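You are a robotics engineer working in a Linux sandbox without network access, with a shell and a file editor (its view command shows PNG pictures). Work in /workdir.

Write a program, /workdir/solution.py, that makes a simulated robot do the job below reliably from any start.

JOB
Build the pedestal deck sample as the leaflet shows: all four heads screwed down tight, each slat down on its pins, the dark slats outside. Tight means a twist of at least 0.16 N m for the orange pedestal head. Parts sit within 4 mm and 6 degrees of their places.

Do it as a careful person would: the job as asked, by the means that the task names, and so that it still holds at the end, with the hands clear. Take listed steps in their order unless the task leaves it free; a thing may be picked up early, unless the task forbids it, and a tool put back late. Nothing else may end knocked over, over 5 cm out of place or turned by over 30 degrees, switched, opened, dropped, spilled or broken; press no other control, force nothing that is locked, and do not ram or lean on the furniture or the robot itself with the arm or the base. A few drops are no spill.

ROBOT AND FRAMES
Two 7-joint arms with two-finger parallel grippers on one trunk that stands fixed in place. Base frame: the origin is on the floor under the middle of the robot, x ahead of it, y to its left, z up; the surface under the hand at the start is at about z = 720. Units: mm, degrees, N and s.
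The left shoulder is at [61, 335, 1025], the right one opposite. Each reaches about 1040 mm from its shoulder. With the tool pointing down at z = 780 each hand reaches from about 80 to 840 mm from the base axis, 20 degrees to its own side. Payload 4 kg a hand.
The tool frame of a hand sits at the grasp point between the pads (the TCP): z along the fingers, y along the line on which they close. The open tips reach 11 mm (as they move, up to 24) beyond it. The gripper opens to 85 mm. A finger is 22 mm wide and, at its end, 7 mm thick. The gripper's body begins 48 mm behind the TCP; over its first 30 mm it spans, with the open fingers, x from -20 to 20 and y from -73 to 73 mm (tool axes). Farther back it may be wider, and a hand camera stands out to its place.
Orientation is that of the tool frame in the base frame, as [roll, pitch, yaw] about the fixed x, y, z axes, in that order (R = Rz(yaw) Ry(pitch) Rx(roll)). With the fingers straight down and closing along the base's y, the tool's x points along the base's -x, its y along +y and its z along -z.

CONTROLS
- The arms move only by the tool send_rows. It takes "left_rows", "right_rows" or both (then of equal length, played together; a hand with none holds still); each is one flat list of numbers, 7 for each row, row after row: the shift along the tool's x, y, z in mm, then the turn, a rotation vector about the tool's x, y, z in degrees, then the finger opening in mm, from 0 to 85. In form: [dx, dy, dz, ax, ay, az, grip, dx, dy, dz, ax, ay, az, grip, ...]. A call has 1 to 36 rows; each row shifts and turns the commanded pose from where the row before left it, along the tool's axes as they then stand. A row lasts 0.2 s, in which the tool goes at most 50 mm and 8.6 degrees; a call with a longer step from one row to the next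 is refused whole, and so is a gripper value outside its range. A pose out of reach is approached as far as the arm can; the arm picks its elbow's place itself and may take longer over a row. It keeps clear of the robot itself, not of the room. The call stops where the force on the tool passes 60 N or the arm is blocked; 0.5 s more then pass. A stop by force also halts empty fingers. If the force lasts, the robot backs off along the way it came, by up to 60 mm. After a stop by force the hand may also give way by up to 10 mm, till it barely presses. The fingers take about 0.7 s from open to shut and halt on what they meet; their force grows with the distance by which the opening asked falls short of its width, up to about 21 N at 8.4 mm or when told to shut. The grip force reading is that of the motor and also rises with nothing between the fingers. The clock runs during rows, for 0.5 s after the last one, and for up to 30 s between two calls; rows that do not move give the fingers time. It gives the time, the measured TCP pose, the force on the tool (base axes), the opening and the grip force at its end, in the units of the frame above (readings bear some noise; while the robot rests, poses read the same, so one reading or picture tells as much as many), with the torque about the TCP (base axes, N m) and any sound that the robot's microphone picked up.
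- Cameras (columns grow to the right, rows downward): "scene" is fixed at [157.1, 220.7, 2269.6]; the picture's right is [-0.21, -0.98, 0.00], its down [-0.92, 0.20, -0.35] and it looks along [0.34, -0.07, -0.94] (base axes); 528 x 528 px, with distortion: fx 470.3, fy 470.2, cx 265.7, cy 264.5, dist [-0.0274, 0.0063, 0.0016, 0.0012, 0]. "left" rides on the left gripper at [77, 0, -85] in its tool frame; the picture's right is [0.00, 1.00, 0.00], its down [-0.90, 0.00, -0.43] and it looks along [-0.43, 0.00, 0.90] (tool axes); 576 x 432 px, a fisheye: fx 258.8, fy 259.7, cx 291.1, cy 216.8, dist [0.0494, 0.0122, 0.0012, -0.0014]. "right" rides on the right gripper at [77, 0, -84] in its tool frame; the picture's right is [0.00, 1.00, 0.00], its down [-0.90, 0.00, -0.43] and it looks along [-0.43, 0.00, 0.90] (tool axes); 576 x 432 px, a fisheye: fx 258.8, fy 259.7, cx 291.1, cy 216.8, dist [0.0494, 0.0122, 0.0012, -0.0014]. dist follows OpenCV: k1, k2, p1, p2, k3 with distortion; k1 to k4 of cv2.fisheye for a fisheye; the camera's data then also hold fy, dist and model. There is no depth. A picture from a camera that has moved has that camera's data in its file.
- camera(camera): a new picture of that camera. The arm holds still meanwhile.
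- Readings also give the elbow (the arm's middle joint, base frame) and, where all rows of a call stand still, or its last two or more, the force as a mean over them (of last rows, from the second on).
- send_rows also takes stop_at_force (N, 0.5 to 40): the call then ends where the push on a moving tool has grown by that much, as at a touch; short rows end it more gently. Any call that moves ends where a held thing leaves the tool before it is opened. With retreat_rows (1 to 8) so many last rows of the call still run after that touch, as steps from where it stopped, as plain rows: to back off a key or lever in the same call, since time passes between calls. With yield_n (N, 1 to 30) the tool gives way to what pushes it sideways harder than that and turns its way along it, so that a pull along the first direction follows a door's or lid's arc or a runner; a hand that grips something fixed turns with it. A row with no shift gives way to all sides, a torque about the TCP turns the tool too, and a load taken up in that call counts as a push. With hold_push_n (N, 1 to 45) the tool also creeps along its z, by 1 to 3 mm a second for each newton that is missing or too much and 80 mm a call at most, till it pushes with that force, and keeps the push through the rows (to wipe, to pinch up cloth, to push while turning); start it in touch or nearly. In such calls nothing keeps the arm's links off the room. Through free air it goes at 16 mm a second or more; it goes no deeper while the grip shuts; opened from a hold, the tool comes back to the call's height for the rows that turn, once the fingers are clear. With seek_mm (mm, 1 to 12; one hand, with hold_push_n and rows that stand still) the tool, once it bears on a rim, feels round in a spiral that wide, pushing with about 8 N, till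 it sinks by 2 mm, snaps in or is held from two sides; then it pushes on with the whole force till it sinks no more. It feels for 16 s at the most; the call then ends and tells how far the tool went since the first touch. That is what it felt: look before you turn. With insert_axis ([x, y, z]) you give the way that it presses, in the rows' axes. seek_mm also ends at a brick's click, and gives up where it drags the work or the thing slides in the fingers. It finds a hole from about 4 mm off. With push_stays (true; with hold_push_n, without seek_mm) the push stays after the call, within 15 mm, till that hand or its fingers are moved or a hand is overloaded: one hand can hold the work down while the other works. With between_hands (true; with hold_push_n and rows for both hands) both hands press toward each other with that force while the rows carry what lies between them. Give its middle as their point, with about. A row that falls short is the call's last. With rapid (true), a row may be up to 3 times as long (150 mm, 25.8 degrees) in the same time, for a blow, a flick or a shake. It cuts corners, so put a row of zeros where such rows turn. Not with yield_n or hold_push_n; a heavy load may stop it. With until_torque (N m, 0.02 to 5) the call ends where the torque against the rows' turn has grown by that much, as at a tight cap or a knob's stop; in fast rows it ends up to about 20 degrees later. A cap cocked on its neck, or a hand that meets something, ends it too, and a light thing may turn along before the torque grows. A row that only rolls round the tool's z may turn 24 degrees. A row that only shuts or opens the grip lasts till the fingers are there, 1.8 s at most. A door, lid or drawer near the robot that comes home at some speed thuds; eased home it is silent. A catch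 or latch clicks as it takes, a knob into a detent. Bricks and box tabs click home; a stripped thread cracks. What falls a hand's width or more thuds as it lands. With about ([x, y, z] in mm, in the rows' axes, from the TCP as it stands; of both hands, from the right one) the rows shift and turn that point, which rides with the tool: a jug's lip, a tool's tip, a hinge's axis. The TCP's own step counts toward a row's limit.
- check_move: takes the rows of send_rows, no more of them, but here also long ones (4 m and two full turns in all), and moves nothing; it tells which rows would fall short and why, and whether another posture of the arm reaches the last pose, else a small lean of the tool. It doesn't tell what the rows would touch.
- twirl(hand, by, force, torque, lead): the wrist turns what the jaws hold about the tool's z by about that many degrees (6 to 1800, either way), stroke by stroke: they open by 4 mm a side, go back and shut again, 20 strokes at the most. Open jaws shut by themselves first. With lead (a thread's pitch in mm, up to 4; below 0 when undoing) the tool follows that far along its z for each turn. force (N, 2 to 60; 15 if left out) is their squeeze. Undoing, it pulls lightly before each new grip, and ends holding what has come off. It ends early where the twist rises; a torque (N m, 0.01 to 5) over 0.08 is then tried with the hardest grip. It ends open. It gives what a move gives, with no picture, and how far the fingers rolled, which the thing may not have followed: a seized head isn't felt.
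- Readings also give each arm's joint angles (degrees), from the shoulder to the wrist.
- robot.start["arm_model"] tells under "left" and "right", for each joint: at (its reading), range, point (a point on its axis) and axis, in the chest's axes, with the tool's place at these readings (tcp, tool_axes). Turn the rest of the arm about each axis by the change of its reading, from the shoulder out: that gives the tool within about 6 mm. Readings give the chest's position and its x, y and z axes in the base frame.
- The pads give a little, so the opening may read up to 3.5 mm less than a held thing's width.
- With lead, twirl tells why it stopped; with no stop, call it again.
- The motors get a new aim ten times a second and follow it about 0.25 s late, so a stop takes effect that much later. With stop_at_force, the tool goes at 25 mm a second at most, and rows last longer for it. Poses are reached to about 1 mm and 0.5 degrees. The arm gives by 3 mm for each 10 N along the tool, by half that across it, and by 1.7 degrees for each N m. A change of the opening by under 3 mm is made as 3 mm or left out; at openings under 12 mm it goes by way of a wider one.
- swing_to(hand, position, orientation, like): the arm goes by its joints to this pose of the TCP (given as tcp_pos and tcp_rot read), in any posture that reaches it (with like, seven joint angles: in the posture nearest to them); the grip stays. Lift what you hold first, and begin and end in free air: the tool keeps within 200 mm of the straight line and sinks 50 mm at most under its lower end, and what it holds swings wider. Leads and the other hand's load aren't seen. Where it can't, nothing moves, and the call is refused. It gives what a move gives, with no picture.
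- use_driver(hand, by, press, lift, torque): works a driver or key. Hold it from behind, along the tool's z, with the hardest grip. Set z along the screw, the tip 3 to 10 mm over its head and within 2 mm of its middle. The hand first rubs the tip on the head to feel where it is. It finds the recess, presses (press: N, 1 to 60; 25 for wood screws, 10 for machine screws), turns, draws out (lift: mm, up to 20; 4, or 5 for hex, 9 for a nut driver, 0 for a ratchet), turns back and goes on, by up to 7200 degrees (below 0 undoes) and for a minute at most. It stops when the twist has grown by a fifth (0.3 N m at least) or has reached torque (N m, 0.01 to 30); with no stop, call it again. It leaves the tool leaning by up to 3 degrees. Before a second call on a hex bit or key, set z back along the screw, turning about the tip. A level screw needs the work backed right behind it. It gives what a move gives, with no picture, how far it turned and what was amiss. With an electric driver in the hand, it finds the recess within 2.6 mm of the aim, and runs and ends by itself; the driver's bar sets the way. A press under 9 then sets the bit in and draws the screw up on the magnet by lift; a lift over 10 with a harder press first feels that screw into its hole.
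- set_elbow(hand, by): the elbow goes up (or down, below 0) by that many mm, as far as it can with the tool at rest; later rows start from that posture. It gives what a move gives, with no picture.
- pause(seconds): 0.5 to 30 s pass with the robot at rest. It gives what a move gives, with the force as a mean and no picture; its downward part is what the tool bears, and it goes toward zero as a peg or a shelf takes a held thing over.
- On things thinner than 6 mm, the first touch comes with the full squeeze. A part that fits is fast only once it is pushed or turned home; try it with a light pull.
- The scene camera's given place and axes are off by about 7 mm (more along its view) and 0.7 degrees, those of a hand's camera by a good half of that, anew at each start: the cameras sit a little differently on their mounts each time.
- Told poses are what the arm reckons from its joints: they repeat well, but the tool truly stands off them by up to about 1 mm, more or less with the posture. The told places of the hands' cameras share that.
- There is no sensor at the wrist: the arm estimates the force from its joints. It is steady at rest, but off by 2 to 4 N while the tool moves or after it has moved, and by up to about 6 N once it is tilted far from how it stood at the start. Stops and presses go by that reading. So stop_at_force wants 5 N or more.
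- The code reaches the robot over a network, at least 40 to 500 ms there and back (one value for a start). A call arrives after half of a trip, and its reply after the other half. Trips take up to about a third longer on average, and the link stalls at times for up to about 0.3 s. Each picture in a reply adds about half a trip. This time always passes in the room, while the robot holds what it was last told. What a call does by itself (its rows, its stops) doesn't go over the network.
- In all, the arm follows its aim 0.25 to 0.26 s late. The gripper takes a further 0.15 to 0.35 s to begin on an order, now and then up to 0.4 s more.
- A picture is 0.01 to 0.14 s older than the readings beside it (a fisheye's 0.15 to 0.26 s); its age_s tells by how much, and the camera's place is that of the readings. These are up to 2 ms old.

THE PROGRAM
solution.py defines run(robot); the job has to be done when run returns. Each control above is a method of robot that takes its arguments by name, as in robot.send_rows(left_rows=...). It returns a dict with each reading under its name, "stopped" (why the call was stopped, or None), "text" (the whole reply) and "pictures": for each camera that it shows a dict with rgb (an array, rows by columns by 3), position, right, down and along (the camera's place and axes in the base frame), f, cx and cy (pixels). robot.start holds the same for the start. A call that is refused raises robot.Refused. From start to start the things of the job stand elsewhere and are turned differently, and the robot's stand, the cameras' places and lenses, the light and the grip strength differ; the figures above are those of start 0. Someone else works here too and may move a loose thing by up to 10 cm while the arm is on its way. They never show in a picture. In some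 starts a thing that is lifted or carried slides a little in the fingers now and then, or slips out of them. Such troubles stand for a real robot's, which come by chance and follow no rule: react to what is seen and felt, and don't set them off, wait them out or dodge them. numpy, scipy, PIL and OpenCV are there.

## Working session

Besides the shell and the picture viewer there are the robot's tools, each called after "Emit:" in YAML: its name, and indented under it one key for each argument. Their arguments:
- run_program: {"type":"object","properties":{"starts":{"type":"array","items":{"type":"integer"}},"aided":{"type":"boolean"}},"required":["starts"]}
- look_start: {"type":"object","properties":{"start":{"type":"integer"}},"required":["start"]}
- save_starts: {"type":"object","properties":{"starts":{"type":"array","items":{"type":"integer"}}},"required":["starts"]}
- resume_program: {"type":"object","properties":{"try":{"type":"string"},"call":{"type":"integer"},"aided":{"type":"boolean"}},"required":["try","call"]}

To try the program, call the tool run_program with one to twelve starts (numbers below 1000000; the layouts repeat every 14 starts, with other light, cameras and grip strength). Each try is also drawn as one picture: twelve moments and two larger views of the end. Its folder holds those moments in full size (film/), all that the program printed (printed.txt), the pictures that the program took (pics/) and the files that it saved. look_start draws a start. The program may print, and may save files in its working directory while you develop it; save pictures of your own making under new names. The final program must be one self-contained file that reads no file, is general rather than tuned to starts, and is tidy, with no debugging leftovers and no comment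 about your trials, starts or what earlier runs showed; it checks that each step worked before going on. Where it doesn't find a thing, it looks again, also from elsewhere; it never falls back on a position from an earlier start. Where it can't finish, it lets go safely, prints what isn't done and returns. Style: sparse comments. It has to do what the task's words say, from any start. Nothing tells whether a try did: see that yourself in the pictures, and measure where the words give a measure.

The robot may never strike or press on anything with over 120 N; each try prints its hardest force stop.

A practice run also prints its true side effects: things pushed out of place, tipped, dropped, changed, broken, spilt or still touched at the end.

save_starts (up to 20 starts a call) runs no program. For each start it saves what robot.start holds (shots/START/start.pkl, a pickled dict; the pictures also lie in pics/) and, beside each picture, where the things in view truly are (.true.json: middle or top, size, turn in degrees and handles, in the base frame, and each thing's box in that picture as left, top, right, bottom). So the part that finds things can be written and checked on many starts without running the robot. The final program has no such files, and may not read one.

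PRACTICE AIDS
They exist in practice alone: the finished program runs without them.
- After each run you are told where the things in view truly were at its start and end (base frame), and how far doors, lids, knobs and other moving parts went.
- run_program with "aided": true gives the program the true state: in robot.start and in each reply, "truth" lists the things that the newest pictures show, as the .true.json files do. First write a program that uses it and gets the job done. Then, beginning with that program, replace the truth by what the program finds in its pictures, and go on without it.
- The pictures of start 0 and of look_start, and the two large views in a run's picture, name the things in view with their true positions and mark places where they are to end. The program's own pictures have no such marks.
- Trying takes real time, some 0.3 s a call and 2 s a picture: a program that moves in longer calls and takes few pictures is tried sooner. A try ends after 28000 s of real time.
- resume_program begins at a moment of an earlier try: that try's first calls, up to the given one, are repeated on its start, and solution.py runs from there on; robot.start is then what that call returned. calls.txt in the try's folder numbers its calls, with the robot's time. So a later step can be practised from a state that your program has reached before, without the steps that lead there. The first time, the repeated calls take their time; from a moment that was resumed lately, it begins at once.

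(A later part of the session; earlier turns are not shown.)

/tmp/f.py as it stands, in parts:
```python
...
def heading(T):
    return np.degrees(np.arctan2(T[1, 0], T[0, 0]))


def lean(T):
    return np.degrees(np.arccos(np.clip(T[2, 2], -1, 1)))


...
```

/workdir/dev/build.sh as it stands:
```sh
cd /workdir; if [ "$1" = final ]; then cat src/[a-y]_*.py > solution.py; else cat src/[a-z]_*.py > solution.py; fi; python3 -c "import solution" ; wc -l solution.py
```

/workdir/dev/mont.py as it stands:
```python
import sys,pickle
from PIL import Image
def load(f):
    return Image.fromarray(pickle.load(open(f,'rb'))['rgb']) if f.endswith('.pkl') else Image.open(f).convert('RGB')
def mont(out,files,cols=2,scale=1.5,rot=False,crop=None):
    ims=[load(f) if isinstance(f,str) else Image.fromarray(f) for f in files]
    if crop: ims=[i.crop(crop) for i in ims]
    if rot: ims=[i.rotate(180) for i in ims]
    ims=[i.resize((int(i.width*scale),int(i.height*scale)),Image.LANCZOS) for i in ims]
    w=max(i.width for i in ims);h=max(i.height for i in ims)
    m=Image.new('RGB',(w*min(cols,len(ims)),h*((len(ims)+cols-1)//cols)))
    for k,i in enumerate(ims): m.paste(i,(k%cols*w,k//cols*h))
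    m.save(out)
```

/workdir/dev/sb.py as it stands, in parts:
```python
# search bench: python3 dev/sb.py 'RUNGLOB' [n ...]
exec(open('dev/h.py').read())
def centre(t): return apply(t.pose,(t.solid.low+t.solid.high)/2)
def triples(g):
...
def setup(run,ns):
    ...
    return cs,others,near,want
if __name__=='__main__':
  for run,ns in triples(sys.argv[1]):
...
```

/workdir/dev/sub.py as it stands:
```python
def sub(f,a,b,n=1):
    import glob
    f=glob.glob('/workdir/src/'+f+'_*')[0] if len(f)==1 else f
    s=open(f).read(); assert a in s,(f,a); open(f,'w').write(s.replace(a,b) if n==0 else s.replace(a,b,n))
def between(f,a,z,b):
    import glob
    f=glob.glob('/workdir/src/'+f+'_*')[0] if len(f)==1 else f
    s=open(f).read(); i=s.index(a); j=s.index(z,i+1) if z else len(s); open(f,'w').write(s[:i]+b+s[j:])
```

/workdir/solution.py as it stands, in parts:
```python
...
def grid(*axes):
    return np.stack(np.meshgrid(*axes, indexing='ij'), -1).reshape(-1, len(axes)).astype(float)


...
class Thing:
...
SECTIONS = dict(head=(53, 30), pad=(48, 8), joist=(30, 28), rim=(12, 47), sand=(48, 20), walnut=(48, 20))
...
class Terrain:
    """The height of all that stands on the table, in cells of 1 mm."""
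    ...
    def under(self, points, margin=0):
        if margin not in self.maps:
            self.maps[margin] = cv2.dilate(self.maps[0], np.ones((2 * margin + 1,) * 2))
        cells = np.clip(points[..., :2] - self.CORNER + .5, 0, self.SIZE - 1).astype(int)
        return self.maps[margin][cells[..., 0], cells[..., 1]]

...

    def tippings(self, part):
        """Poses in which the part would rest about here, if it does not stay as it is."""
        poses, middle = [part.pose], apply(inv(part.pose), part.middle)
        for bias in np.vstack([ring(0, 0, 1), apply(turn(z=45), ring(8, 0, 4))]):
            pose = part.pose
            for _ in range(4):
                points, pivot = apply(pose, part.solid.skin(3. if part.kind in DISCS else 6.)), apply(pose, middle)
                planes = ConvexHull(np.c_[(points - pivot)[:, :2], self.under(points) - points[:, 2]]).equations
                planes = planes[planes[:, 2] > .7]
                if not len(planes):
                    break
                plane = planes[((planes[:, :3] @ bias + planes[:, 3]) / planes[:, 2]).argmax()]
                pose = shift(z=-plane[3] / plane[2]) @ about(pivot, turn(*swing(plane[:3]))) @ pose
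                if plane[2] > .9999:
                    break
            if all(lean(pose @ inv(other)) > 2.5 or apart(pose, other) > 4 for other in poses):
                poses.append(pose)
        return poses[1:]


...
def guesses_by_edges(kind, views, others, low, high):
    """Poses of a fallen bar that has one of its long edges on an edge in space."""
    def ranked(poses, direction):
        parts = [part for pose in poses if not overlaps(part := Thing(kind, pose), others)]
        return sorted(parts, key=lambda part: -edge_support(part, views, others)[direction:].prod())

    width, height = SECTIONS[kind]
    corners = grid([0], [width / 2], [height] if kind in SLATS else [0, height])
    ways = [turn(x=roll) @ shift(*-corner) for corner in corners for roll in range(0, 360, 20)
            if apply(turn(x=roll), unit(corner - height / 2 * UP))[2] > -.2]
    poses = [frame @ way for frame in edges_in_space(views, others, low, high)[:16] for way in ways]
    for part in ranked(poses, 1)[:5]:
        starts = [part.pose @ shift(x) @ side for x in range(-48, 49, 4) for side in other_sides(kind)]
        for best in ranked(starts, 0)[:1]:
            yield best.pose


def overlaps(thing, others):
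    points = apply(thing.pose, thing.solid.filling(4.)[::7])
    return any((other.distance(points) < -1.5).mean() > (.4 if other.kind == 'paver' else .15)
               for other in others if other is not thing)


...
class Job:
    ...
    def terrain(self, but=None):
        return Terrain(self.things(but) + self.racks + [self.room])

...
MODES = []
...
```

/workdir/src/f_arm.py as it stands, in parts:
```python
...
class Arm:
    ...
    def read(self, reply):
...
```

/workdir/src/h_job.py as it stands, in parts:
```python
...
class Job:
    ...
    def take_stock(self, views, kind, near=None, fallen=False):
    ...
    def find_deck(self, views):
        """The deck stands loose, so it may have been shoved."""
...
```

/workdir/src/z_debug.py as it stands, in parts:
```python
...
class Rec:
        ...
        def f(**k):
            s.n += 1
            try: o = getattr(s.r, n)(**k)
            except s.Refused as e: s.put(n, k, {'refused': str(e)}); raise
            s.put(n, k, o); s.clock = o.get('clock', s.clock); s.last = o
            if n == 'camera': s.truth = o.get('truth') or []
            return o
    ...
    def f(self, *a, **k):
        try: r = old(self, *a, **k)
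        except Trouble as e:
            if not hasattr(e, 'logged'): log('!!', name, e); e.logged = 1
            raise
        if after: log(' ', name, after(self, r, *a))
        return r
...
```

```bash
cd /workdir; export OMP_NUM_THREADS=1 OPENBLAS_NUM_THREADS=1; cat > /tmp/t.py <<'EOF'
import sys
src=open('dev/sb.py').read().split("if __name__")[0]
if sys.argv[1:]: src=src.replace("exec(open('dev/h.py').read())","exec(open('dev/h.py').read().replace('src/[a-y]','/tmp/src_017/[a-y]'))")
exec(src)
for run,ns in triples('016_start63'):
    if ns[0]!=37: continue
    cs,others,near,want=setup(run,ns); V=[c.view for c in cs]
    job=Job.__new__(Job); job.board,job.paver=others[:2]; job.loose=others[2:]; job.placed={}; job.strays=[]
    _e=edges_in_space
    def edges_in_space(*a):
        r=_e(*a); print('edges',[(f[:3,3].round().tolist(),round(heading(f))) for f in r]); return r
    _b=best_fit
    def best_fit(p,*a,**k):
        m=_b(p,*a,**k); print(round(m,2),centre(p).round(),round(heading(p.pose)),round(lean(p.pose))); return m
    job.find_deck(V); job.take_stock(V,'joist',near,True); print(want,[centre(p) for p in job.strays])
EOF
python3 /tmp/t.py > /tmp/a.txt & python3 /tmp/t.py old > /tmp/b.txt; wait; cut -c1-400 /tmp/a.txt; echo; cut -c1-400 /tmp/b.txt
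```

```text
edges [([626.0, 209.0, 728.0], 61), ([617.0, 190.0, 763.0], 61), ([650.0, 184.0, 858.0], 60), ([654.0, 176.0, 774.0], 60), ([655.0, 176.0, 772.0], 60), ([633.0, 156.0, 868.0], 60), ([668.0, 200.0, 771.0], 61), ([682.0, 24.0, 734.0], 0), ([679.0, 321.0, 817.0], 8), ([677.0, 307.0, 829.0], -177), ([664.0, 362.0, 779.0], 160), ([717.0, 373.0, 739.0], 9), ([703.0, 346.0, 768.0], -178), ([639.0, 201.0,
0.2 [674.  13. 722.] 0 20
0.17 [682.  24. 717.] 0 60
0.28 [640.  19. 719.] 0 42
0.06 [624. 218. 712.] 61 80
0.29 [617. 198. 710.] 61 133
0.3 [777. 194. 769.] 90 161
0.3 [777. 194. 769.] 90 163
0.27 [596. 214. 747.] 90 115
0.29 [597. 214. 748.] 90 114
0.29 [597. 214. 748.] 90 114
0.29 [587. 209. 733.] 90 115
[{'name': 'aluminum joist', 'centre': [642.0, 190.0, 771.0], 'size': [30.0, 254.0, 38.0], 'yaw': -30.0, 'tilt': 29, 'foot_top_z': [744.0, 797.0]}] []

edges [([626.0, 209.0, 728.0], 61), ([617.0, 190.0, 763.0], 61), ([650.0, 184.0, 858.0], 60), ([654.0, 176.0, 774.0], 60), ([655.0, 176.0, 772.0], 60), ([633.0, 156.0, 868.0], 60), ([668.0, 200.0, 771.0], 61), ([682.0, 24.0, 734.0], 0), ([679.0, 321.0, 817.0], 8), ([677.0, 307.0, 829.0], -177), ([664.0, 362.0, 779.0], 160), ([717.0, 373.0, 739.0], 9), ([703.0, 346.0, 768.0], -178), ([639.0, 201.0,
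0.2 [674.  13. 722.] 0 20
0.17 [682.  24. 717.] 0 60
0.28 [640.  19. 719.] 0 42
0.06 [624. 218. 712.] 61 80
0.29 [617. 198. 710.] 61 133
0.3 [777. 194. 769.] 90 161
0.3 [777. 194. 769.] 90 163
0.27 [596. 214. 747.] 90 115
0.29 [597. 214. 748.] 90 114
0.29 [597. 214. 748.] 90 114
0.29 [587. 209. 733.] 90 115
[{'name': 'aluminum joist', 'centre': [642.0, 190.0, 771.0], 'size': [30.0, 254.0, 38.0], 'yaw': -30.0, 'tilt': 29, 'foot_top_z': [744.0, 797.0]}] []
```

```bash
cd /workdir; export OMP_NUM_THREADS=1 OPENBLAS_NUM_THREADS=1; python3 - <<'EOF'
exec(open('dev/sub.py').read())
sub('e',"""        parts = [part for pose in poses if not overlaps(part := Thing(kind, pose), others)]
""","""        parts = [Thing(kind, pose) for pose in poses]
        parts = [part for part in parts if not terrain.buries(part) and not overlaps(part, others)]
""")
sub('e',"""    width, height = SECTIONS[kind]
    corners = grid([0], [width""","""    terrain, (width, height) = Terrain(others), SECTIONS[kind]
    corners = grid([0], [width""")
sub('d',"    def tippings(","""    def buries(self, part):
        skin = part.skin(8.)
        return (self.under(skin) > skin[:, 2] + 5).mean() > .25

    def tippings(""")
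EOF
python3 /tmp/t.py | tail -8 | cut -c1-300 & python3 dev/sb.py '016_start62' | cut -c1-200; wait; sh dev/build.sh; cat >> solution.py <<'EOF'
MODES += [dict(head=1, rim=2, sand=1), dict(pad=1, joist=1, rim=2, walnut=1), dict(rim=2, joist=2, sand=1, walnut=1)]; LIMIT = 2900
EOF
```

```text
start62 37 joist true [([740.0, 219.0, 773.0], 85)] found [(array([ 0.8, -1.1, -1. , 67.5, 86.6, 85. ]), 0.82)] [87] 19s
edges [([626.0, 209.0, 728.0], 61), ([617.0, 190.0, 763.0], 61), ([650.0, 184.0, 858.0], 60), ([654.0, 176.0, 774.0], 60), ([655.0, 176.0, 772.0], 60), ([633.0, 156.0, 868.0], 60), ([668.0, 200.0, 771.0], 61), ([682.0, 24.0, 734.0], 0), ([679.0, 321.0, 817.0], 8), ([677.0, 307.0, 829.0], -177), ([66
0.82 [642. 189. 770.] 60 28
0.28 [647. 130. 754.] 60 99
0.82 [642. 189. 770.] 60 28
0.82 [642. 189. 770.] 60 29
0.25 [680. 186. 754.] 60 97
[{'name': 'aluminum joist', 'centre': [642.0, 190.0, 771.0], 'size': [30.0, 254.0, 38.0], 'yaw': -30.0, 'tilt': 29, 'foot_top_z': [744.0, 797.0]}] [array([641.76, 189.46, 770.46])]
1995 solution.py
```

Emit:
run_program:
  starts: [70,71,72,73,74,75,76,77,79,80,82,83]
  aided: true

```text
start 70: the program ran to its end; ended at 1775 s after 682 calls; force stops 0; side effects: none; picture: runs/021_start70/film.png
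truly, at the start (base frame, mm): black joist pad middle [590.0, -146.0, 735.0], turned -101.0 degrees; black joist pad middle [684.0, -367.0, 735.0], turned 20.0 degrees; black joist pad middle [684.0, -242.0, 735.0], turned 112.0 degrees; black joist pad middle [546.0, -389.0, 735.0], turned 103.0 degrees; aluminum joist middle [673.0, -2.0, 750.0], turned -90.0 degrees; ivory rim board middle [668.0, 688.0, 754.0], turned 0.0 degrees; aluminum joist middle [673.0, -70.0, 750.0], turned -90.0 degrees; ivory rim board middle [668.0, 733.0, 754.0], turned 0.0 degrees; walnut deck slat middle [673.0, 378.0, 741.0], turned 0.0 degrees; sand deck slat middle [673.0, 458.0, 741.0], turned 0.0 degrees; sand deck slat middle [673.0, 618.0, 741.0], turned 0.0 degrees; walnut deck slat middle [673.0, 538.0, 741.0], turned 0.0 degrees; orange pedestal head middle [840.0, -226.0, 753.0], turned -180.0 degrees; orange pedestal head middle [591.0, -238.0, 757.0], turned -159.0 degrees; orange pedestal head middle [793.0, -148.0, 757.0], turned 145.0 degrees; orange pedestal head middle [770.0, -363.0, 757.0], turned -47.0 degrees
truly, at the end (base frame, mm): black joist pad middle [637.0, 267.0, 790.0], turned 18.0 degrees; black joist pad middle [637.0, 97.0, 790.0], turned 90.0 degrees; aluminum joist middle [689.0, 267.0, 813.0], turned -90.0 degrees; ivory rim board middle [803.0, 182.0, 818.0], turned -90.0 degrees; aluminum joist middle [689.0, 97.0, 813.0], turned -90.0 degrees; ivory rim board middle [576.0, 181.0, 818.0], turned -90.0 degrees; walnut deck slat middle [768.0, 183.0, 832.0], turned 90.0 degrees; sand deck slat middle [716.0, 182.0, 832.0], turned -90.0 degrees; sand deck slat middle [663.0, 182.0, 832.0], turned -90.0 degrees; walnut deck slat middle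 [609.0, 182.0, 832.0], turned -90.0 degrees; orange pedestal head middle [637.0, 97.0, 782.0], turned -165.0 degrees; orange pedestal head middle [636.0, 267.0, 782.0], turned 153.0 degrees; orange pedestal head middle [741.0, 97.0, 782.0], turned -43.0 degrees; vice screw bar middle [358.0, -580.0, 926.0], turned to -0.0 degrees (shut 0.0, open 200.0); vice jaw middle [432.0, -580.0, 950.0], slid to -0.0 (shut 0.0, open 80.0)
truly, parts that move: vice screw bar turns from 0 (shut) to 200 (open) degrees: -0 at the start, -0 to -0 on the way, -0 at the end; vice jaw slides from 0 (shut) to 80 (open) mm: -0 at the start, -0 to -0 on the way, -0 at the end
practice drops {'head': 1, 'rim': 2, 'sand': 1}
Trouble: a head left the fingers.
Trouble: a head left the fingers.
Trouble: a head left the fingers.
Trouble: a head left the fingers.
Trouble: a rim left the fingers.
Trouble: a rim left the fingers.
Trouble: a rim left the fingers.
Trouble: a rim left the fingers.
Trouble: a walnut left the fingers.
Trouble: a sand left the fingers.
Trouble: a walnut lies awkwardly.
The deck sample is built.
END clock 1774.7 cpu 168

start 71: the program ran to its end; ended at 2217 s after 848 calls; force stops 0; side effects: none; picture: runs/021_start71/film.png
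truly, at the start (base frame, mm): black joist pad middle [728.0, -315.0, 735.0], turned 145.0 degrees; black joist pad middle [770.0, -396.0, 732.0], turned 159.0 degrees; black joist pad middle [831.0, -278.0, 735.0], turned -157.0 degrees; black joist pad middle [590.0, -384.0, 735.0], turned 66.0 degrees; aluminum joist middle [739.0, -18.0, 750.0], turned -91.0 degrees; ivory rim board middle [718.0, 688.0, 754.0], turned 0.0 degrees; aluminum joist middle [723.0, -70.0, 750.0], turned -90.0 degrees; ivory rim board middle [718.0, 733.0, 754.0], turned 0.0 degrees; walnut deck slat middle [676.0, 386.0, 741.0], turned 1.0 degrees; sand deck slat middle [723.0, 458.0, 741.0], turned 0.0 degrees; sand deck slat middle [723.0, 618.0, 741.0], turned 0.0 degrees; walnut deck slat middle [723.0, 538.0, 741.0], turned 0.0 degrees; orange pedestal head middle [549.0, 9.0, 754.0], turned -51.0 degrees; orange pedestal head middle [583.0, -177.0, 757.0], turned 158.0 degrees; orange pedestal head middle [552.0, 101.0, 755.0], turned 175.0 degrees; orange pedestal head middle [678.0, -208.0, 757.0], turned 6.0 degrees
truly, at the end (base frame, mm): black joist pad middle [687.0, 98.0, 790.0], turned 173.0 degrees; aluminum joist middle [738.0, 267.0, 813.0], turned -89.0 degrees; ivory rim board middle [852.0, 183.0, 818.0], turned 90.0 degrees; aluminum joist middle [739.0, 97.0, 813.0], turned -90.0 degrees; ivory rim board middle [625.0, 182.0, 818.0], turned -90.0 degrees; walnut deck slat middle [817.0, 183.0, 832.0], turned 90.0 degrees; sand deck slat middle [713.0, 181.0, 832.0], turned -90.0 degrees; sand deck slat middle [764.0, 182.0, 832.0], turned -89.0 degrees; walnut deck slat middle [660.0, 181.0, 832.0], turned -90.0 degrees; orange pedestal head middle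 [686.0, 267.0, 782.0], turned -154.0 degrees; orange pedestal head middle [687.0, 97.0, 782.0], turned 23.0 degrees; vice screw bar middle [408.0, -580.0, 926.0], turned to -0.0 degrees (shut 0.0, open 200.0); vice jaw middle [483.0, -580.0, 950.0], slid to -0.0 (shut 0.0, open 80.0)
truly, parts that move: vice screw bar turns from 0 (shut) to 200 (open) degrees: -0 at the start, -0 to -0 on the way, -0 at the end; vice jaw slides from 0 (shut) to 80 (open) mm: -0 at the start, -0 to -0 on the way, -0 at the end
practice drops {'rim': 2, 'joist': 2, 'sand': 1, 'walnut': 1}
Trouble: the fingers did not get round a pad.
Trouble: a joist left the fingers.
Trouble: a joist lies awkwardly.
Trouble: a joist lies awkwardly.
Trouble: a joist lies awkwardly.
Trouble: a joist lies awkwardly.
Trouble: a joist lies awkwardly.
Trouble: a joist lies awkwardly.
Trouble: a joist lies awkwardly.
Trouble: a joist lies awkwardly.
Trouble: a joist lies awkwardly.
Trouble: a joist lies awkwardly.
Trouble: a joist lies awkwardly.
Trouble: a joist left the fingers.
Trouble: a joist left the fingers.
Trouble: a joist left the fingers.
Trouble: a rim left the fingers.
Trouble: a rim left the fingers.
Trouble: a rim left the fingers.
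Trouble: a rim left the fingers.
Trouble: a sand left the fingers.
Trouble: a walnut left the fingers.
Trouble: a walnut left the fingers.
Trouble: a walnut left the fingers.
The deck sample is built.
END clock 2216.6 cpu 472

start 72: the program ran to its end; ended at 1723 s after 710 calls; force stops 0; side effects: none; picture: runs/021_start72/film.png
truly, at the start (base frame, mm): black joist pad middle [667.0, -177.0, 735.0], turned -139.0 degrees; black joist pad middle [576.0, -379.0, 735.0], turned -5.0 degrees; black joist pad middle [795.0, -166.0, 735.0], turned 42.0 degrees; black joist pad middle [807.0, -260.0, 735.0], turned -48.0 degrees; aluminum joist middle [673.0, -2.0, 750.0], turned -90.0 degrees; ivory rim board middle [668.0, 688.0, 754.0], turned 0.0 degrees; aluminum joist middle [673.0, -70.0, 750.0], turned -90.0 degrees; ivory rim board middle [668.0, 733.0, 754.0], turned 0.0 degrees; walnut deck slat middle [673.0, 378.0, 741.0], turned 0.0 degrees; sand deck slat middle [673.0, 458.0, 741.0], turned 0.0 degrees; sand deck slat middle [673.0, 618.0, 741.0], turned 0.0 degrees; walnut deck slat middle [673.0, 538.0, 741.0], turned 0.0 degrees; orange pedestal head middle [518.0, -162.0, 757.0], turned -8.0 degrees; orange pedestal head middle [526.0, -266.0, 757.0], turned -174.0 degrees; orange pedestal head middle [654.0, -260.0, 757.0], turned 78.0 degrees; orange pedestal head middle [745.0, -381.0, 757.0], turned 22.0 degrees
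truly, at the end (base frame, mm): black joist pad middle [740.0, 98.0, 790.0], turned -5.0 degrees; black joist pad middle [636.0, 97.0, 790.0], turned 44.0 degrees; black joist pad middle [637.0, 268.0, 790.0], turned -46.0 degrees; aluminum joist middle [689.0, 268.0, 813.0], turned -90.0 degrees; ivory rim board middle [803.0, 183.0, 818.0], turned 90.0 degrees; aluminum joist middle [690.0, 98.0, 813.0], turned -90.0 degrees; ivory rim board middle [575.0, 183.0, 818.0], turned 90.0 degrees; walnut deck slat middle [768.0, 184.0, 832.0], turned 90.0 degrees; sand deck slat middle [664.0, 183.0, 832.0], turned -90.0 degrees; sand deck slat middle [715.0, 183.0, 832.0], turned -90.0 degrees; walnut deck slat middle [609.0, 183.0, 832.0], turned -89.0 degrees; orange pedestal head middle [741.0, 98.0, 782.0], turned -174.0 degrees; orange pedestal head middle [636.0, 268.0, 782.0], turned 80.0 degrees; orange pedestal head middle [637.0, 98.0, 782.0], turned 23.0 degrees; vice screw bar middle [358.0, -580.0, 926.0], turned to -0.0 degrees (shut 0.0, open 200.0); vice jaw middle [432.0, -580.0, 950.0], slid to -0.0 (shut 0.0, open 80.0)
truly, parts that move: vice screw bar turns from 0 (shut) to 200 (open) degrees: -0 at the start, -0 to -0 on the way, -0 at the end; vice jaw slides from 0 (shut) to 80 (open) mm: -0 at the start, -0 to -0 on the way, -0 at the end
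practice drops {'head': 1, 'rim': 2, 'sand': 1}
Trouble: a head left the fingers.
Trouble: a head left the fingers.
Trouble: a head left the fingers.
Trouble: a head left the fingers.
Trouble: a head is not where it was.
Trouble: a rim left the fingers.
Trouble: a rim left the fingers.
Trouble: a rim left the fingers.
Trouble: a rim lies awkwardly.
Trouble: the fingers did not get round a rim.
Trouble: a rim lies awkwardly.
Trouble: a rim left the fingers.
Trouble: a walnut left the fingers.
Trouble: a sand lies awkwardly.
Trouble: a sand left the fingers.
The deck sample is built.
END clock 1723.1 cpu 207

start 73: the program ran to its end; ended at 2194 s after 662 calls; force stops 0; side effects: none; picture: runs/021_start73/film.png
truly, at the start (base frame, mm): black joist pad middle [738.0, -323.0, 735.0], turned -162.0 degrees; black joist pad middle [641.0, -379.0, 735.0], turned 25.0 degrees; black joist pad middle [805.0, -160.0, 735.0], turned 149.0 degrees; black joist pad middle [816.0, -274.0, 735.0], turned -9.0 degrees; aluminum joist middle [637.0, -6.0, 750.0], turned 98.0 degrees; ivory rim board middle [668.0, 688.0, 754.0], turned 0.0 degrees; aluminum joist middle [673.0, -70.0, 750.0], turned -90.0 degrees; ivory rim board middle [668.0, 733.0, 754.0], turned 0.0 degrees; walnut deck slat middle [673.0, 378.0, 741.0], turned 0.0 degrees; sand deck slat middle [673.0, 458.0, 741.0], turned 0.0 degrees; sand deck slat middle [673.0, 618.0, 741.0], turned 0.0 degrees; walnut deck slat middle [673.0, 538.0, 741.0], turned 0.0 degrees; orange pedestal head middle [575.0, -133.0, 757.0], turned -113.0 degrees; orange pedestal head middle [589.0, -235.0, 757.0], turned -127.0 degrees; orange pedestal head middle [550.0, -355.0, 757.0], turned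 -60.0 degrees; orange pedestal head middle [685.0, -239.0, 757.0], turned 129.0 degrees
truly, at the end (base frame, mm): black joist pad middle [738.0, 100.0, 790.0], turned -160.0 degrees; black joist pad middle [741.0, 270.0, 790.0], turned 23.0 degrees; black joist pad middle [634.0, 103.0, 790.0], turned 149.0 degrees; black joist pad middle [638.0, 273.0, 790.0], turned -13.0 degrees; aluminum joist middle [691.0, 203.0, 759.0], turned -69.0 degrees; ivory rim board middle [790.0, 250.0, 775.0], turned 85.0 degrees; aluminum joist middle [687.0, 101.0, 813.0], turned -92.0 degrees; ivory rim board middle [669.0, 733.0, 754.0], turned 0.0 degrees; walnut deck slat middle [599.0, 400.0, 741.0], turned 5.0 degrees; sand deck slat middle [673.0, 458.0, 741.0], turned 0.0 degrees; sand deck slat middle [673.0, 618.0, 741.0], turned 0.0 degrees; walnut deck slat middle [673.0, 538.0, 741.0], turned 0.0 degrees; orange pedestal head middle [741.0, 270.0, 782.0], turned -113.0 degrees; orange pedestal head middle [738.0, 100.0, 782.0], turned -141.0 degrees; orange pedestal head middle [637.0, 272.0, 782.0], turned -59.0 degrees; orange pedestal head middle [634.0, 102.0, 782.0], turned 128.0 degrees
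practice drops {'head': 1, 'rim': 2, 'sand': 1}
Trouble: a head left the fingers.
Trouble: a head left the fingers.
Trouble: a head left the fingers.
Trouble: a head left the fingers.
Trouble: the fingers did not get round a pad.
Trouble: a rim left the fingers.
Trouble: a rim left the fingers.
Trouble: a rim does not sit right.
Trouble: a rim lies awkwardly.
Trouble: a rim is out of reach.
Trouble: a rim is out of reach.
Trouble: a rim is out of reach.
Trouble: a rim is out of reach.
Trouble: a rim is out of reach.
Trouble: a rim is out of reach.
Trouble: a rim lies awkwardly.
Trouble: a rim lies awkwardly.
Trouble: a rim is out of reach.
Trouble: a rim is out of reach.
Trouble: a rim is out of reach.
Trouble: a rim is out of reach.
Not done: rim, rim, sand, sand, walnut, walnut
END clock 2193.7 cpu 514

start 74: the program ran to its end; ended at 1761 s after 681 calls; force stops 0; side effects: none; picture: runs/021_start74/film.png
truly, at the start (base frame, mm): black joist pad middle [561.0, -364.0, 735.0], turned -180.0 degrees; black joist pad middle [546.0, -142.0, 735.0], turned -51.0 degrees; black joist pad middle [689.0, -234.0, 735.0], turned 126.0 degrees; black joist pad middle [827.0, -232.0, 733.0], turned -24.0 degrees; aluminum joist middle [542.0, 144.0, 750.0], turned -178.0 degrees; ivory rim board middle [668.0, 688.0, 754.0], turned 0.0 degrees; aluminum joist middle [703.0, -5.0, 750.0], turned -100.0 degrees; ivory rim board middle [668.0, 733.0, 754.0], turned 0.0 degrees; walnut deck slat middle [673.0, 378.0, 741.0], turned 0.0 degrees; sand deck slat middle [673.0, 458.0, 741.0], turned 0.0 degrees; sand deck slat middle [673.0, 618.0, 741.0], turned 0.0 degrees; walnut deck slat middle [673.0, 538.0, 741.0], turned 0.0 degrees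; orange pedestal head middle [669.0, -133.0, 757.0], turned -163.0 degrees; orange pedestal head middle [691.0, -367.0, 757.0], turned 3.0 degrees; orange pedestal head middle [842.0, -153.0, 752.0], turned -80.0 degrees; orange pedestal head middle [768.0, -373.0, 757.0], turned -2.0 degrees
truly, at the end (base frame, mm): black joist pad middle [741.0, 97.0, 790.0], turned 128.0 degrees; black joist pad middle [637.0, 97.0, 790.0], turned -21.0 degrees; aluminum joist middle [689.0, 98.0, 813.0], turned -89.0 degrees; ivory rim board middle [802.0, 184.0, 818.0], turned -89.0 degrees; aluminum joist middle [688.0, 267.0, 813.0], turned -89.0 degrees; ivory rim board middle [575.0, 181.0, 818.0], turned -90.0 degrees; walnut deck slat middle [767.0, 184.0, 832.0], turned 91.0 degrees; sand deck slat middle [714.0, 184.0, 832.0], turned -90.0 degrees; sand deck slat middle [662.0, 182.0, 832.0], turned -89.0 degrees; walnut deck slat middle [609.0, 181.0, 832.0], turned -89.0 degrees; orange pedestal head middle [740.0, 98.0, 782.0], turned 10.0 degrees; orange pedestal head middle [636.0, 97.0, 782.0], turned -78.0 degrees; orange pedestal head middle [636.0, 267.0, 782.0], turned -5.0 degrees; vice screw bar middle [358.0, -580.0, 926.0], turned to -0.0 degrees (shut 0.0, open 200.0); vice jaw middle [432.0, -580.0, 950.0], slid to -0.0 (shut 0.0, open 80.0)
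truly, parts that move: vice screw bar turns from 0 (shut) to 200 (open) degrees: -0 at the start, -0 to -0 on the way, -0 at the end; vice jaw slides from 0 (shut) to 80 (open) mm: -0 at the start, -0 to -0 on the way, -0 at the end
practice drops {'head': 1, 'rim': 2, 'sand': 1}
Trouble: a head left the fingers.
Trouble: a head left the fingers.
Trouble: a head left the fingers.
Trouble: a head left the fingers.
Trouble: a rim left the fingers.
Trouble: a rim left the fingers.
Trouble: a rim left the fingers.
Trouble: a rim left the fingers.
Trouble: a rim left the fingers.
Trouble: the right arm fell short.
Trouble: a walnut left the fingers.
Trouble: a walnut left the fingers.
The deck sample is built.
END clock 1761.3 cpu 176

start 75: the program ran to its end; ended at 2087 s after 808 calls; force stops 0; side effects: none; picture: runs/021_start75/film.png
truly, at the start (base frame, mm): black joist pad middle [529.0, -293.0, 735.0], turned 171.0 degrees; black joist pad middle [646.0, -370.0, 735.0], turned -177.0 degrees; black joist pad middle [551.0, -185.0, 735.0], turned -158.0 degrees; black joist pad middle [736.0, -247.0, 735.0], turned -91.0 degrees; aluminum joist middle [724.0, -2.0, 750.0], turned 89.0 degrees; ivory rim board middle [668.0, 688.0, 754.0], turned 0.0 degrees; aluminum joist middle [673.0, -70.0, 750.0], turned -90.0 degrees; ivory rim board middle [668.0, 733.0, 754.0], turned 0.0 degrees; walnut deck slat middle [622.0, 373.0, 741.0], turned -172.0 degrees; sand deck slat middle [673.0, 458.0, 741.0], turned 0.0 degrees; sand deck slat middle [673.0, 618.0, 741.0], turned 0.0 degrees; walnut deck slat middle [673.0, 538.0, 741.0], turned 0.0 degrees; orange pedestal head middle [841.0, -250.0, 753.0], turned 14.0 degrees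; orange pedestal head middle [692.0, -151.0, 757.0], turned -162.0 degrees; orange pedestal head middle [747.0, -366.0, 757.0], turned 109.0 degrees; orange pedestal head middle [668.0, -242.0, 757.0], turned 180.0 degrees
truly, at the end (base frame, mm): black joist pad middle [739.0, 98.0, 790.0], turned 174.0 degrees; black joist pad middle [637.0, 98.0, 790.0], turned -177.0 degrees; aluminum joist middle [688.0, 98.0, 813.0], turned 90.0 degrees; ivory rim board middle [802.0, 183.0, 818.0], turned -90.0 degrees; aluminum joist middle [688.0, 269.0, 813.0], turned -90.0 degrees; ivory rim board middle [574.0, 183.0, 818.0], turned 90.0 degrees; walnut deck slat middle [608.0, 183.0, 832.0], turned 90.0 degrees; sand deck slat middle [714.0, 184.0, 832.0], turned -90.0 degrees; sand deck slat middle [661.0, 184.0, 832.0], turned -90.0 degrees; walnut deck slat middle [767.0, 184.0, 832.0], turned 90.0 degrees; orange pedestal head middle [636.0, 98.0, 782.0], turned 31.0 degrees; orange pedestal head middle [636.0, 268.0, 782.0], turned 109.0 degrees; orange pedestal head middle [740.0, 98.0, 782.0], turned -177.0 degrees; vice screw bar middle [358.0, -580.0, 926.0], turned to -0.0 degrees (shut 0.0, open 200.0); vice jaw middle [433.0, -580.0, 950.0], slid to -0.0 (shut 0.0, open 80.0)
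truly, parts that move: vice screw bar turns from 0 (shut) to 200 (open) degrees: -0 at the start, -0 to -0 on the way, -0 at the end; vice jaw slides from 0 (shut) to 80 (open) mm: -0 at the start, -0 to -0 on the way, -0 at the end
practice drops {'pad': 1, 'joist': 1, 'rim': 2, 'walnut': 1}
Trouble: a pad left the fingers.
Trouble: a pad left the fingers.
Trouble: a pad left the fingers.
Trouble: a pad left the fingers.
Trouble: the fingers did not get round a pad.
Trouble: a joist left the fingers.
Trouble: a joist left the fingers.
Trouble: a joist cannot be seated as it is held.
Trouble: a rim left the fingers.
Trouble: a rim lies awkwardly.
Trouble: a rim left the fingers.
Trouble: a rim lies awkwardly.
Trouble: a rim lies awkwardly.
Trouble: the fingers did not get round a rim.
Trouble: a rim lies otherwise than it seemed.
Trouble: a rim lies otherwise than it seemed.
Trouble: a rim lies awkwardly.
Trouble: a rim left the fingers.
Trouble: a rim left the fingers.
Trouble: a sand lies awkwardly.
Trouble: a sand lies awkwardly.
Trouble: a walnut left the fingers.
Trouble: a walnut left the fingers.
The deck sample is built.
END clock 2086.8 cpu 274

start 76: the program ran to its end; ended at 1663 s after 686 calls; force stops 0; side effects: none; picture: runs/021_start76/film.png
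truly, at the start (base frame, mm): black joist pad middle [577.0, -365.0, 735.0], turned -99.0 degrees; black joist pad middle [686.0, -396.0, 732.0], turned 16.0 degrees; black joist pad middle [825.0, -153.0, 734.0], turned 117.0 degrees; black joist pad middle [675.0, -226.0, 735.0], turned 180.0 degrees; aluminum joist middle [673.0, -2.0, 750.0], turned -90.0 degrees; ivory rim board middle [668.0, 688.0, 754.0], turned 0.0 degrees; aluminum joist middle [673.0, -70.0, 750.0], turned -90.0 degrees; ivory rim board middle [668.0, 733.0, 754.0], turned 0.0 degrees; walnut deck slat middle [673.0, 378.0, 741.0], turned 0.0 degrees; sand deck slat middle [673.0, 458.0, 741.0], turned 0.0 degrees; sand deck slat middle [673.0, 618.0, 741.0], turned 0.0 degrees; walnut deck slat middle [673.0, 538.0, 741.0], turned 0.0 degrees; orange pedestal head middle [516.0, -142.0, 757.0], turned -50.0 degrees; orange pedestal head middle [771.0, -350.0, 757.0], turned -48.0 degrees; orange pedestal head middle [559.0, -233.0, 757.0], turned 142.0 degrees; orange pedestal head middle [679.0, -152.0, 757.0], turned -106.0 degrees
truly, at the end (base frame, mm): black joist pad middle [636.0, 97.0, 790.0], turned 117.0 degrees; aluminum joist middle [687.0, 268.0, 813.0], turned -90.0 degrees; ivory rim board middle [802.0, 183.0, 818.0], turned -90.0 degrees; aluminum joist middle [688.0, 97.0, 813.0], turned -90.0 degrees; ivory rim board middle [574.0, 181.0, 818.0], turned 90.0 degrees; walnut deck slat middle [609.0, 182.0, 832.0], turned -90.0 degrees; sand deck slat middle [714.0, 183.0, 832.0], turned -90.0 degrees; sand deck slat middle [662.0, 183.0, 832.0], turned -90.0 degrees; walnut deck slat middle [767.0, 182.0, 832.0], turned 90.0 degrees; orange pedestal head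 middle [636.0, 98.0, 782.0], turned -46.0 degrees; vice screw bar middle [358.0, -580.0, 926.0], turned to -0.0 degrees (shut 0.0, open 200.0); vice jaw middle [432.0, -580.0, 950.0], slid to -0.0 (shut 0.0, open 80.0)
truly, parts that move: vice screw bar turns from 0 (shut) to 200 (open) degrees: -0 at the start, -0 to -0 on the way, -0 at the end; vice jaw slides from 0 (shut) to 80 (open) mm: -0 at the start, -0 to -0 on the way, -0 at the end
practice drops {'pad': 1, 'joist': 1, 'rim': 2, 'walnut': 1}
Trouble: a pad left the fingers.
Trouble: a pad left the fingers.
Trouble: a pad left the fingers.
Trouble: a pad left the fingers.
Trouble: a pad left the fingers.
Trouble: a joist left the fingers.
Trouble: a joist left the fingers.
Trouble: a rim left the fingers.
Trouble: a rim left the fingers.
Trouble: a rim left the fingers.
Trouble: a rim left the fingers.
Trouble: a walnut left the fingers.
Trouble: a walnut left the fingers.
The deck sample is built.
END clock 1663.2 cpu 193

start 77: the program ran to its end; ended at 1760 s after 765 calls; force stops 0; side effects: none; picture: runs/021_start77/film.png
truly, at the start (base frame, mm): black joist pad middle [558.0, -306.0, 735.0], turned 177.0 degrees; black joist pad middle [572.0, -378.0, 735.0], turned -145.0 degrees; black joist pad middle [774.0, -169.0, 735.0], turned -47.0 degrees; black joist pad middle [661.0, -350.0, 735.0], turned -39.0 degrees; aluminum joist middle [673.0, -2.0, 750.0], turned -90.0 degrees; ivory rim board middle [668.0, 688.0, 754.0], turned 0.0 degrees; aluminum joist middle [673.0, -70.0, 750.0], turned -90.0 degrees; ivory rim board middle [668.0, 733.0, 754.0], turned 0.0 degrees; walnut deck slat middle [673.0, 378.0, 741.0], turned 0.0 degrees; sand deck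 slat middle [673.0, 458.0, 741.0], turned 0.0 degrees; sand deck slat middle [673.0, 618.0, 741.0], turned 0.0 degrees; walnut deck slat middle [673.0, 538.0, 741.0], turned 0.0 degrees; orange pedestal head middle [744.0, -354.0, 757.0], turned -152.0 degrees; orange pedestal head middle [580.0, -142.0, 757.0], turned -60.0 degrees; orange pedestal head middle [668.0, -152.0, 757.0], turned 180.0 degrees; orange pedestal head middle [776.0, -244.0, 757.0], turned 86.0 degrees
truly, at the end (base frame, mm): black joist pad middle [635.0, 268.0, 790.0], turned -144.0 degrees; black joist pad middle [635.0, 98.0, 790.0], turned -46.0 degrees; aluminum joist middle [688.0, 268.0, 813.0], turned -90.0 degrees; ivory rim board middle [801.0, 182.0, 818.0], turned -90.0 degrees; aluminum joist middle [687.0, 98.0, 813.0], turned -90.0 degrees; ivory rim board middle [574.0, 183.0, 818.0], turned 90.0 degrees; walnut deck slat middle [767.0, 183.0, 832.0], turned -90.0 degrees; sand deck slat middle [714.0, 184.0, 832.0], turned -91.0 degrees; sand deck slat middle [662.0, 183.0, 832.0], turned -90.0 degrees; walnut deck slat middle [608.0, 183.0, 832.0], turned -90.0 degrees; orange pedestal head middle [635.0, 268.0, 782.0], turned -151.0 degrees; vice screw bar middle [358.0, -580.0, 926.0], turned to -0.0 degrees (shut 0.0, open 200.0); vice jaw middle [432.0, -580.0, 950.0], slid to -0.0 (shut 0.0, open 80.0)
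truly, parts that move: vice screw bar turns from 0 (shut) to 200 (open) degrees: -0 at the start, -0 to -0 on the way, -0 at the end; vice jaw slides from 0 (shut) to 80 (open) mm: -0 at the start, -0 to -0 on the way, -0 at the end
practice drops {'head': 1, 'rim': 2, 'sand': 1}
Trouble: a head left the fingers.
Trouble: a head left the fingers.
Trouble: a head left the fingers.
Trouble: a head left the fingers.
Trouble: a head is not where it was.
Trouble: a rim left the fingers.
Trouble: a rim left the fingers.
Trouble: a rim left the fingers.
Trouble: a rim left the fingers.
Trouble: a walnut left the fingers.
Trouble: a sand left the fingers.
Trouble: a walnut left the fingers.
The deck sample is built.
END clock 1759.9 cpu 155

start 79: the program ran to its end; ended at 1631 s after 661 calls; force stops 0; side effects: none; picture: runs/021_start79/film.png
truly, at the start (base frame, mm): black joist pad middle [520.0, -321.0, 735.0], turned 143.0 degrees; black joist pad middle [645.0, -391.0, 734.0], turned -168.0 degrees; black joist pad middle [804.0, -159.0, 735.0], turned 82.0 degrees; black joist pad middle [652.0, -321.0, 735.0], turned -175.0 degrees; aluminum joist middle [817.0, 9.0, 750.0], turned -91.0 degrees; ivory rim board middle [668.0, 688.0, 754.0], turned 0.0 degrees; aluminum joist middle [673.0, -70.0, 750.0], turned -90.0 degrees; ivory rim board middle [668.0, 733.0, 754.0], turned 0.0 degrees; walnut deck slat middle [673.0, 378.0, 741.0], turned 0.0 degrees; sand deck slat middle [673.0, 458.0, 741.0], turned 0.0 degrees; sand deck slat middle [673.0, 618.0, 741.0], turned 0.0 degrees; walnut deck slat middle [673.0, 538.0, 741.0], turned 0.0 degrees; orange pedestal head middle [583.0, -142.0, 757.0], turned 41.0 degrees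; orange pedestal head middle [573.0, -242.0, 757.0], turned 180.0 degrees; orange pedestal head middle [767.0, -329.0, 757.0], turned 10.0 degrees; orange pedestal head middle [713.0, -186.0, 757.0], turned -115.0 degrees
truly, at the end (base frame, mm): black joist pad middle [636.0, 97.0, 790.0], turned 172.0 degrees; black joist pad middle [636.0, 267.0, 790.0], turned 79.0 degrees; aluminum joist middle [688.0, 98.0, 813.0], turned -90.0 degrees; ivory rim board middle [574.0, 183.0, 818.0], turned 90.0 degrees; aluminum joist middle [688.0, 267.0, 813.0], turned -91.0 degrees; ivory rim board middle [802.0, 182.0, 818.0], turned -90.0 degrees; walnut deck slat middle [766.0, 183.0, 832.0], turned 90.0 degrees; sand deck slat middle [714.0, 183.0, 832.0], turned -90.0 degrees; sand deck slat middle [662.0, 183.0, 832.0], turned -90.0 degrees; walnut deck slat middle [608.0, 183.0, 832.0], turned -90.0 degrees; orange pedestal head middle [635.0, 98.0, 782.0], turned 17.0 degrees; orange pedestal head middle [635.0, 268.0, 782.0], turned -116.0 degrees; vice screw bar middle [358.0, -580.0, 926.0], turned to -0.0 degrees (shut 0.0, open 200.0); vice jaw middle [432.0, -580.0, 950.0], slid to -0.0 (shut 0.0, open 80.0)
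truly, parts that move: vice screw bar turns from 0 (shut) to 200 (open) degrees: -0 at the start, -0 to -0 on the way, -0 at the end; vice jaw slides from 0 (shut) to 80 (open) mm: -0 at the start, -0 to -0 on the way, -0 at the end
practice drops {'head': 1, 'rim': 2, 'sand': 1}
Trouble: a head left the fingers.
Trouble: a head left the fingers.
Trouble: a head left the fingers.
Trouble: a head is not where it was.
Trouble: a head left the fingers.
Trouble: a pad left the fingers.
Trouble: the left arm fell short.
Trouble: a rim left the fingers.
Trouble: a rim left the fingers.
Trouble: a rim left the fingers.
Trouble: a rim left the fingers.
Trouble: a walnut left the fingers.
Trouble: a sand left the fingers.
Trouble: a walnut left the fingers.
The deck sample is built.
END clock 1630.5 cpu 150

start 80: the program ran to its end; ended at 1941 s after 681 calls; force stops 0; side effects: none; picture: runs/021_start80/film.png
truly, at the start (base frame, mm): black joist pad middle [539.0, -266.0, 735.0], turned 177.0 degrees; black joist pad middle [690.0, -366.0, 735.0], turned -61.0 degrees; black joist pad middle [780.0, -332.0, 735.0], turned 111.0 degrees; black joist pad middle [825.0, -227.0, 735.0], turned -112.0 degrees; aluminum joist middle [673.0, -2.0, 750.0], turned -90.0 degrees; ivory rim board middle [668.0, 688.0, 754.0], turned 0.0 degrees; aluminum joist middle [673.0, -70.0, 750.0], turned -90.0 degrees; ivory rim board middle [668.0, 733.0, 754.0], turned 0.0 degrees; walnut deck slat middle [673.0, 378.0, 741.0], turned 0.0 degrees; sand deck slat middle [624.0, 471.0, 741.0], turned -2.0 degrees; sand deck slat middle [673.0, 618.0, 741.0], turned 0.0 degrees; walnut deck slat middle [673.0, 538.0, 741.0], turned 0.0 degrees; orange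 pedestal head middle [517.0, -182.0, 757.0], turned 69.0 degrees; orange pedestal head middle [694.0, -144.0, 757.0], turned 15.0 degrees; orange pedestal head middle [785.0, -127.0, 757.0], turned -93.0 degrees; orange pedestal head middle [579.0, -363.0, 757.0], turned 155.0 degrees
truly, at the end (base frame, mm): black joist pad middle [741.0, 265.0, 790.0], turned 177.0 degrees; black joist pad middle [741.0, 97.0, 790.0], turned -61.0 degrees; black joist pad middle [637.0, 266.0, 790.0], turned 109.0 degrees; black joist pad middle [637.0, 96.0, 790.0], turned -114.0 degrees; aluminum joist middle [688.0, 267.0, 813.0], turned -90.0 degrees; ivory rim board middle [638.0, 186.0, 750.0], turned -1.0 degrees; aluminum joist middle [689.0, 96.0, 813.0], turned -90.0 degrees; ivory rim board middle [802.0, 182.0, 818.0], turned -90.0 degrees; walnut deck slat middle [673.0, 377.0, 741.0], turned 0.0 degrees; sand deck slat middle [624.0, 469.0, 741.0], turned -2.0 degrees; sand deck slat middle [674.0, 618.0, 741.0], turned 0.0 degrees; walnut deck slat middle [674.0, 538.0, 741.0], turned 0.0 degrees; orange pedestal head middle [741.0, 266.0, 782.0], turned 59.0 degrees; orange pedestal head middle [741.0, 96.0, 782.0], turned 26.0 degrees; orange pedestal head middle [637.0, 96.0, 782.0], turned -92.0 degrees; orange pedestal head middle [637.0, 266.0, 782.0], turned 159.0 degrees
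truly, parts that move: vice screw bar turns from 0 (shut) to 200 (open) degrees: -0 at the start, -0 to -0 on the way, -0 at the end
practice drops {'head': 1, 'rim': 2, 'sand': 1}
Trouble: a head left the fingers.
Trouble: a head left the fingers.
Trouble: a head left the fingers.
Trouble: a head left the fingers.
Trouble: the fingers did not get round a pad.
Trouble: a rim left the fingers.
Trouble: a rim left the fingers.
Trouble: a rim is out of reach.
Trouble: a rim left the fingers.
Trouble: a rim left the fingers.
Trouble: a rim lies awkwardly.
Trouble: a rim lies awkwardly.
Trouble: a rim lies awkwardly.
Trouble: a rim lies awkwardly.
Trouble: a rim lies awkwardly.
Trouble: a rim lies awkwardly.
Trouble: a rim lies awkwardly.
Trouble: a rim lies awkwardly.
Trouble: a rim lies awkwardly.
Trouble: a rim lies awkwardly.
Trouble: a rim lies awkwardly.
Trouble: a rim lies awkwardly.
Trouble: a rim lies awkwardly.
Trouble: a rim lies awkwardly.
Not done: rim, sand, sand, walnut, walnut
END clock 1941.2 cpu 557

start 82: the program ran to its end; ended at 1265 s after 490 calls; force stops 0; side effects: none; picture: runs/021_start82/film.png
truly, at the start (base frame, mm): black joist pad middle [554.0, -331.0, 735.0], turned -19.0 degrees; black joist pad middle [699.0, -373.0, 735.0], turned -75.0 degrees; black joist pad middle [789.0, -336.0, 735.0], turned 128.0 degrees; black joist pad middle [830.0, -186.0, 732.0], turned -165.0 degrees; aluminum joist middle [833.0, -12.0, 749.0], turned -92.0 degrees; ivory rim board middle [668.0, 688.0, 754.0], turned 0.0 degrees; aluminum joist middle [673.0, -70.0, 750.0], turned -90.0 degrees; ivory rim board middle [668.0, 733.0, 754.0], turned 0.0 degrees; walnut deck slat middle [673.0, 378.0, 741.0], turned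 0.0 degrees; sand deck slat middle [673.0, 458.0, 741.0], turned 0.0 degrees; sand deck slat middle [673.0, 618.0, 741.0], turned 0.0 degrees; walnut deck slat middle [673.0, 538.0, 741.0], turned 0.0 degrees; orange pedestal head middle [573.0, -152.0, 757.0], turned 180.0 degrees; orange pedestal head middle [556.0, -242.0, 757.0], turned 24.0 degrees; orange pedestal head middle [716.0, -140.0, 757.0], turned -179.0 degrees; orange pedestal head middle [668.0, -242.0, 757.0], turned 180.0 degrees
truly, at the end (base frame, mm): black joist pad middle [740.0, 270.0, 790.0], turned -18.0 degrees; black joist pad middle [740.0, 101.0, 790.0], turned -75.0 degrees; black joist pad middle [636.0, 269.0, 790.0], turned 130.0 degrees; black joist pad middle [637.0, 100.0, 790.0], turned -163.0 degrees; aluminum joist middle [834.0, -13.0, 749.0], turned -99.0 degrees; ivory rim board middle [668.0, 688.0, 754.0], turned 0.0 degrees; aluminum joist middle [689.0, 270.0, 813.0], turned -89.0 degrees; ivory rim board middle [668.0, 733.0, 754.0], turned 0.0 degrees; walnut deck slat middle [673.0, 378.0, 741.0], turned 0.0 degrees; sand deck slat middle [673.0, 458.0, 741.0], turned 0.0 degrees; sand deck slat middle [673.0, 618.0, 741.0], turned 0.0 degrees; walnut deck slat middle [673.0, 538.0, 741.0], turned 0.0 degrees; orange pedestal head middle [740.0, 270.0, 782.0], turned -177.0 degrees; orange pedestal head middle [741.0, 100.0, 782.0], turned 26.0 degrees; orange pedestal head middle [636.0, 270.0, 782.0], turned -64.0 degrees; orange pedestal head middle [637.0, 100.0, 782.0], turned -155.0 degrees
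truly, parts that move: vice jaw slides from 0 (shut) to 80 (open) mm: -0 at the start, -0 to -0 on the way, -0 at the end; vice screw bar turns from 0 (shut) to 200 (open) degrees: -0 at the start, -0 to -0 on the way, -0 at the end
practice drops {'head': 1, 'rim': 2, 'sand': 1}
Trouble: a head left the fingers.
Trouble: a head left the fingers.
Trouble: a head left the fingers.
Trouble: a head left the fingers.
Trouble: no joist was found.
Trouble: no joist was found.
Trouble: no joist was found.
Not done: joist, rim, rim, sand, sand, walnut, walnut
END clock 1264.9 cpu 205

start 83: the program ran to its end; ended at 2402 s after 836 calls; force stops 0; side effects: none; picture: runs/021_start83/film.png
truly, at the start (base frame, mm): black joist pad middle [548.0, -318.0, 735.0], turned 41.0 degrees; black joist pad middle [756.0, -391.0, 734.0], turned -111.0 degrees; black joist pad middle [829.0, -270.0, 733.0], turned 16.0 degrees; black joist pad middle [518.0, -155.0, 735.0], turned -89.0 degrees; aluminum joist middle [720.0, 2.0, 750.0], turned 92.0 degrees; ivory rim board middle [668.0, 688.0, 754.0], turned 0.0 degrees; aluminum joist middle [683.0, -66.0, 750.0], turned 89.0 degrees; ivory rim board middle [668.0, 733.0, 754.0], turned 0.0 degrees; walnut deck slat middle [526.0, 262.0, 741.0], turned 86.0 degrees; sand deck slat middle [673.0, 458.0, 741.0], turned 0.0 degrees; sand deck slat middle [673.0, 618.0, 741.0], turned 0.0 degrees; walnut deck slat middle [673.0, 538.0, 741.0], turned 0.0 degrees; orange pedestal head middle [525.0, 61.0, 757.0], turned -67.0 degrees; orange pedestal head middle [527.0, -227.0, 757.0], turned 108.0 degrees; orange pedestal head middle [700.0, -229.0, 757.0], turned -34.0 degrees; orange pedestal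 head middle [553.0, -407.0, 752.0], turned -66.0 degrees
truly, at the end (base frame, mm): black joist pad middle [636.0, 98.0, 790.0], turned -124.0 degrees; aluminum joist middle [687.0, 269.0, 813.0], turned -90.0 degrees; ivory rim board middle [802.0, 184.0, 818.0], turned -90.0 degrees; aluminum joist middle [688.0, 99.0, 813.0], turned 90.0 degrees; ivory rim board middle [574.0, 183.0, 818.0], turned -89.0 degrees; walnut deck slat middle [608.0, 183.0, 832.0], turned -89.0 degrees; sand deck slat middle [662.0, 184.0, 832.0], turned -89.0 degrees; sand deck slat middle [715.0, 184.0, 832.0], turned -90.0 degrees; walnut deck slat middle [767.0, 183.0, 832.0], turned 90.0 degrees; orange pedestal head middle [740.0, 98.0, 782.0], turned 110.0 degrees; orange pedestal head middle [636.0, 268.0, 782.0], turned -33.0 degrees; orange pedestal head middle [636.0, 98.0, 782.0], turned -69.0 degrees; vice screw bar middle [358.0, -580.0, 926.0], turned to -0.0 degrees (shut 0.0, open 200.0); vice jaw middle [432.0, -580.0, 950.0], slid to -0.0 (shut 0.0, open 80.0)
truly, parts that move: vice screw bar turns from 0 (shut) to 200 (open) degrees: -0 at the start, -0 to -0 on the way, -0 at the end; vice jaw slides from 0 (shut) to 80 (open) mm: -0 at the start, -0 to -0 on the way, -0 at the end
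practice drops {'rim': 2, 'joist': 2, 'sand': 1, 'walnut': 1}
Trouble: a joist left the fingers.
Trouble: a joist left the fingers.
Trouble: a joist left the fingers.
Trouble: a joist left the fingers.
Trouble: a joist lies awkwardly.
Trouble: a joist lies awkwardly.
Trouble: a joist lies awkwardly.
Trouble: a joist lies awkwardly.
Trouble: a joist lies awkwardly.
Trouble: a joist lies awkwardly.
Trouble: a joist lies awkwardly.
Trouble: a rim left the fingers.
Trouble: a rim left the fingers.
Trouble: a rim lies awkwardly.
Trouble: a rim left the fingers.
Trouble: a rim left the fingers.
Trouble: a rim left the fingers.
Trouble: a sand lies awkwardly.
Trouble: a sand left the fingers.
Trouble: a sand left the fingers.
Trouble: a walnut left the fingers.
Trouble: a walnut left the fingers.
Trouble: a walnut left the fingers.
The deck sample is built.
END clock 2402.0 cpu 375
```

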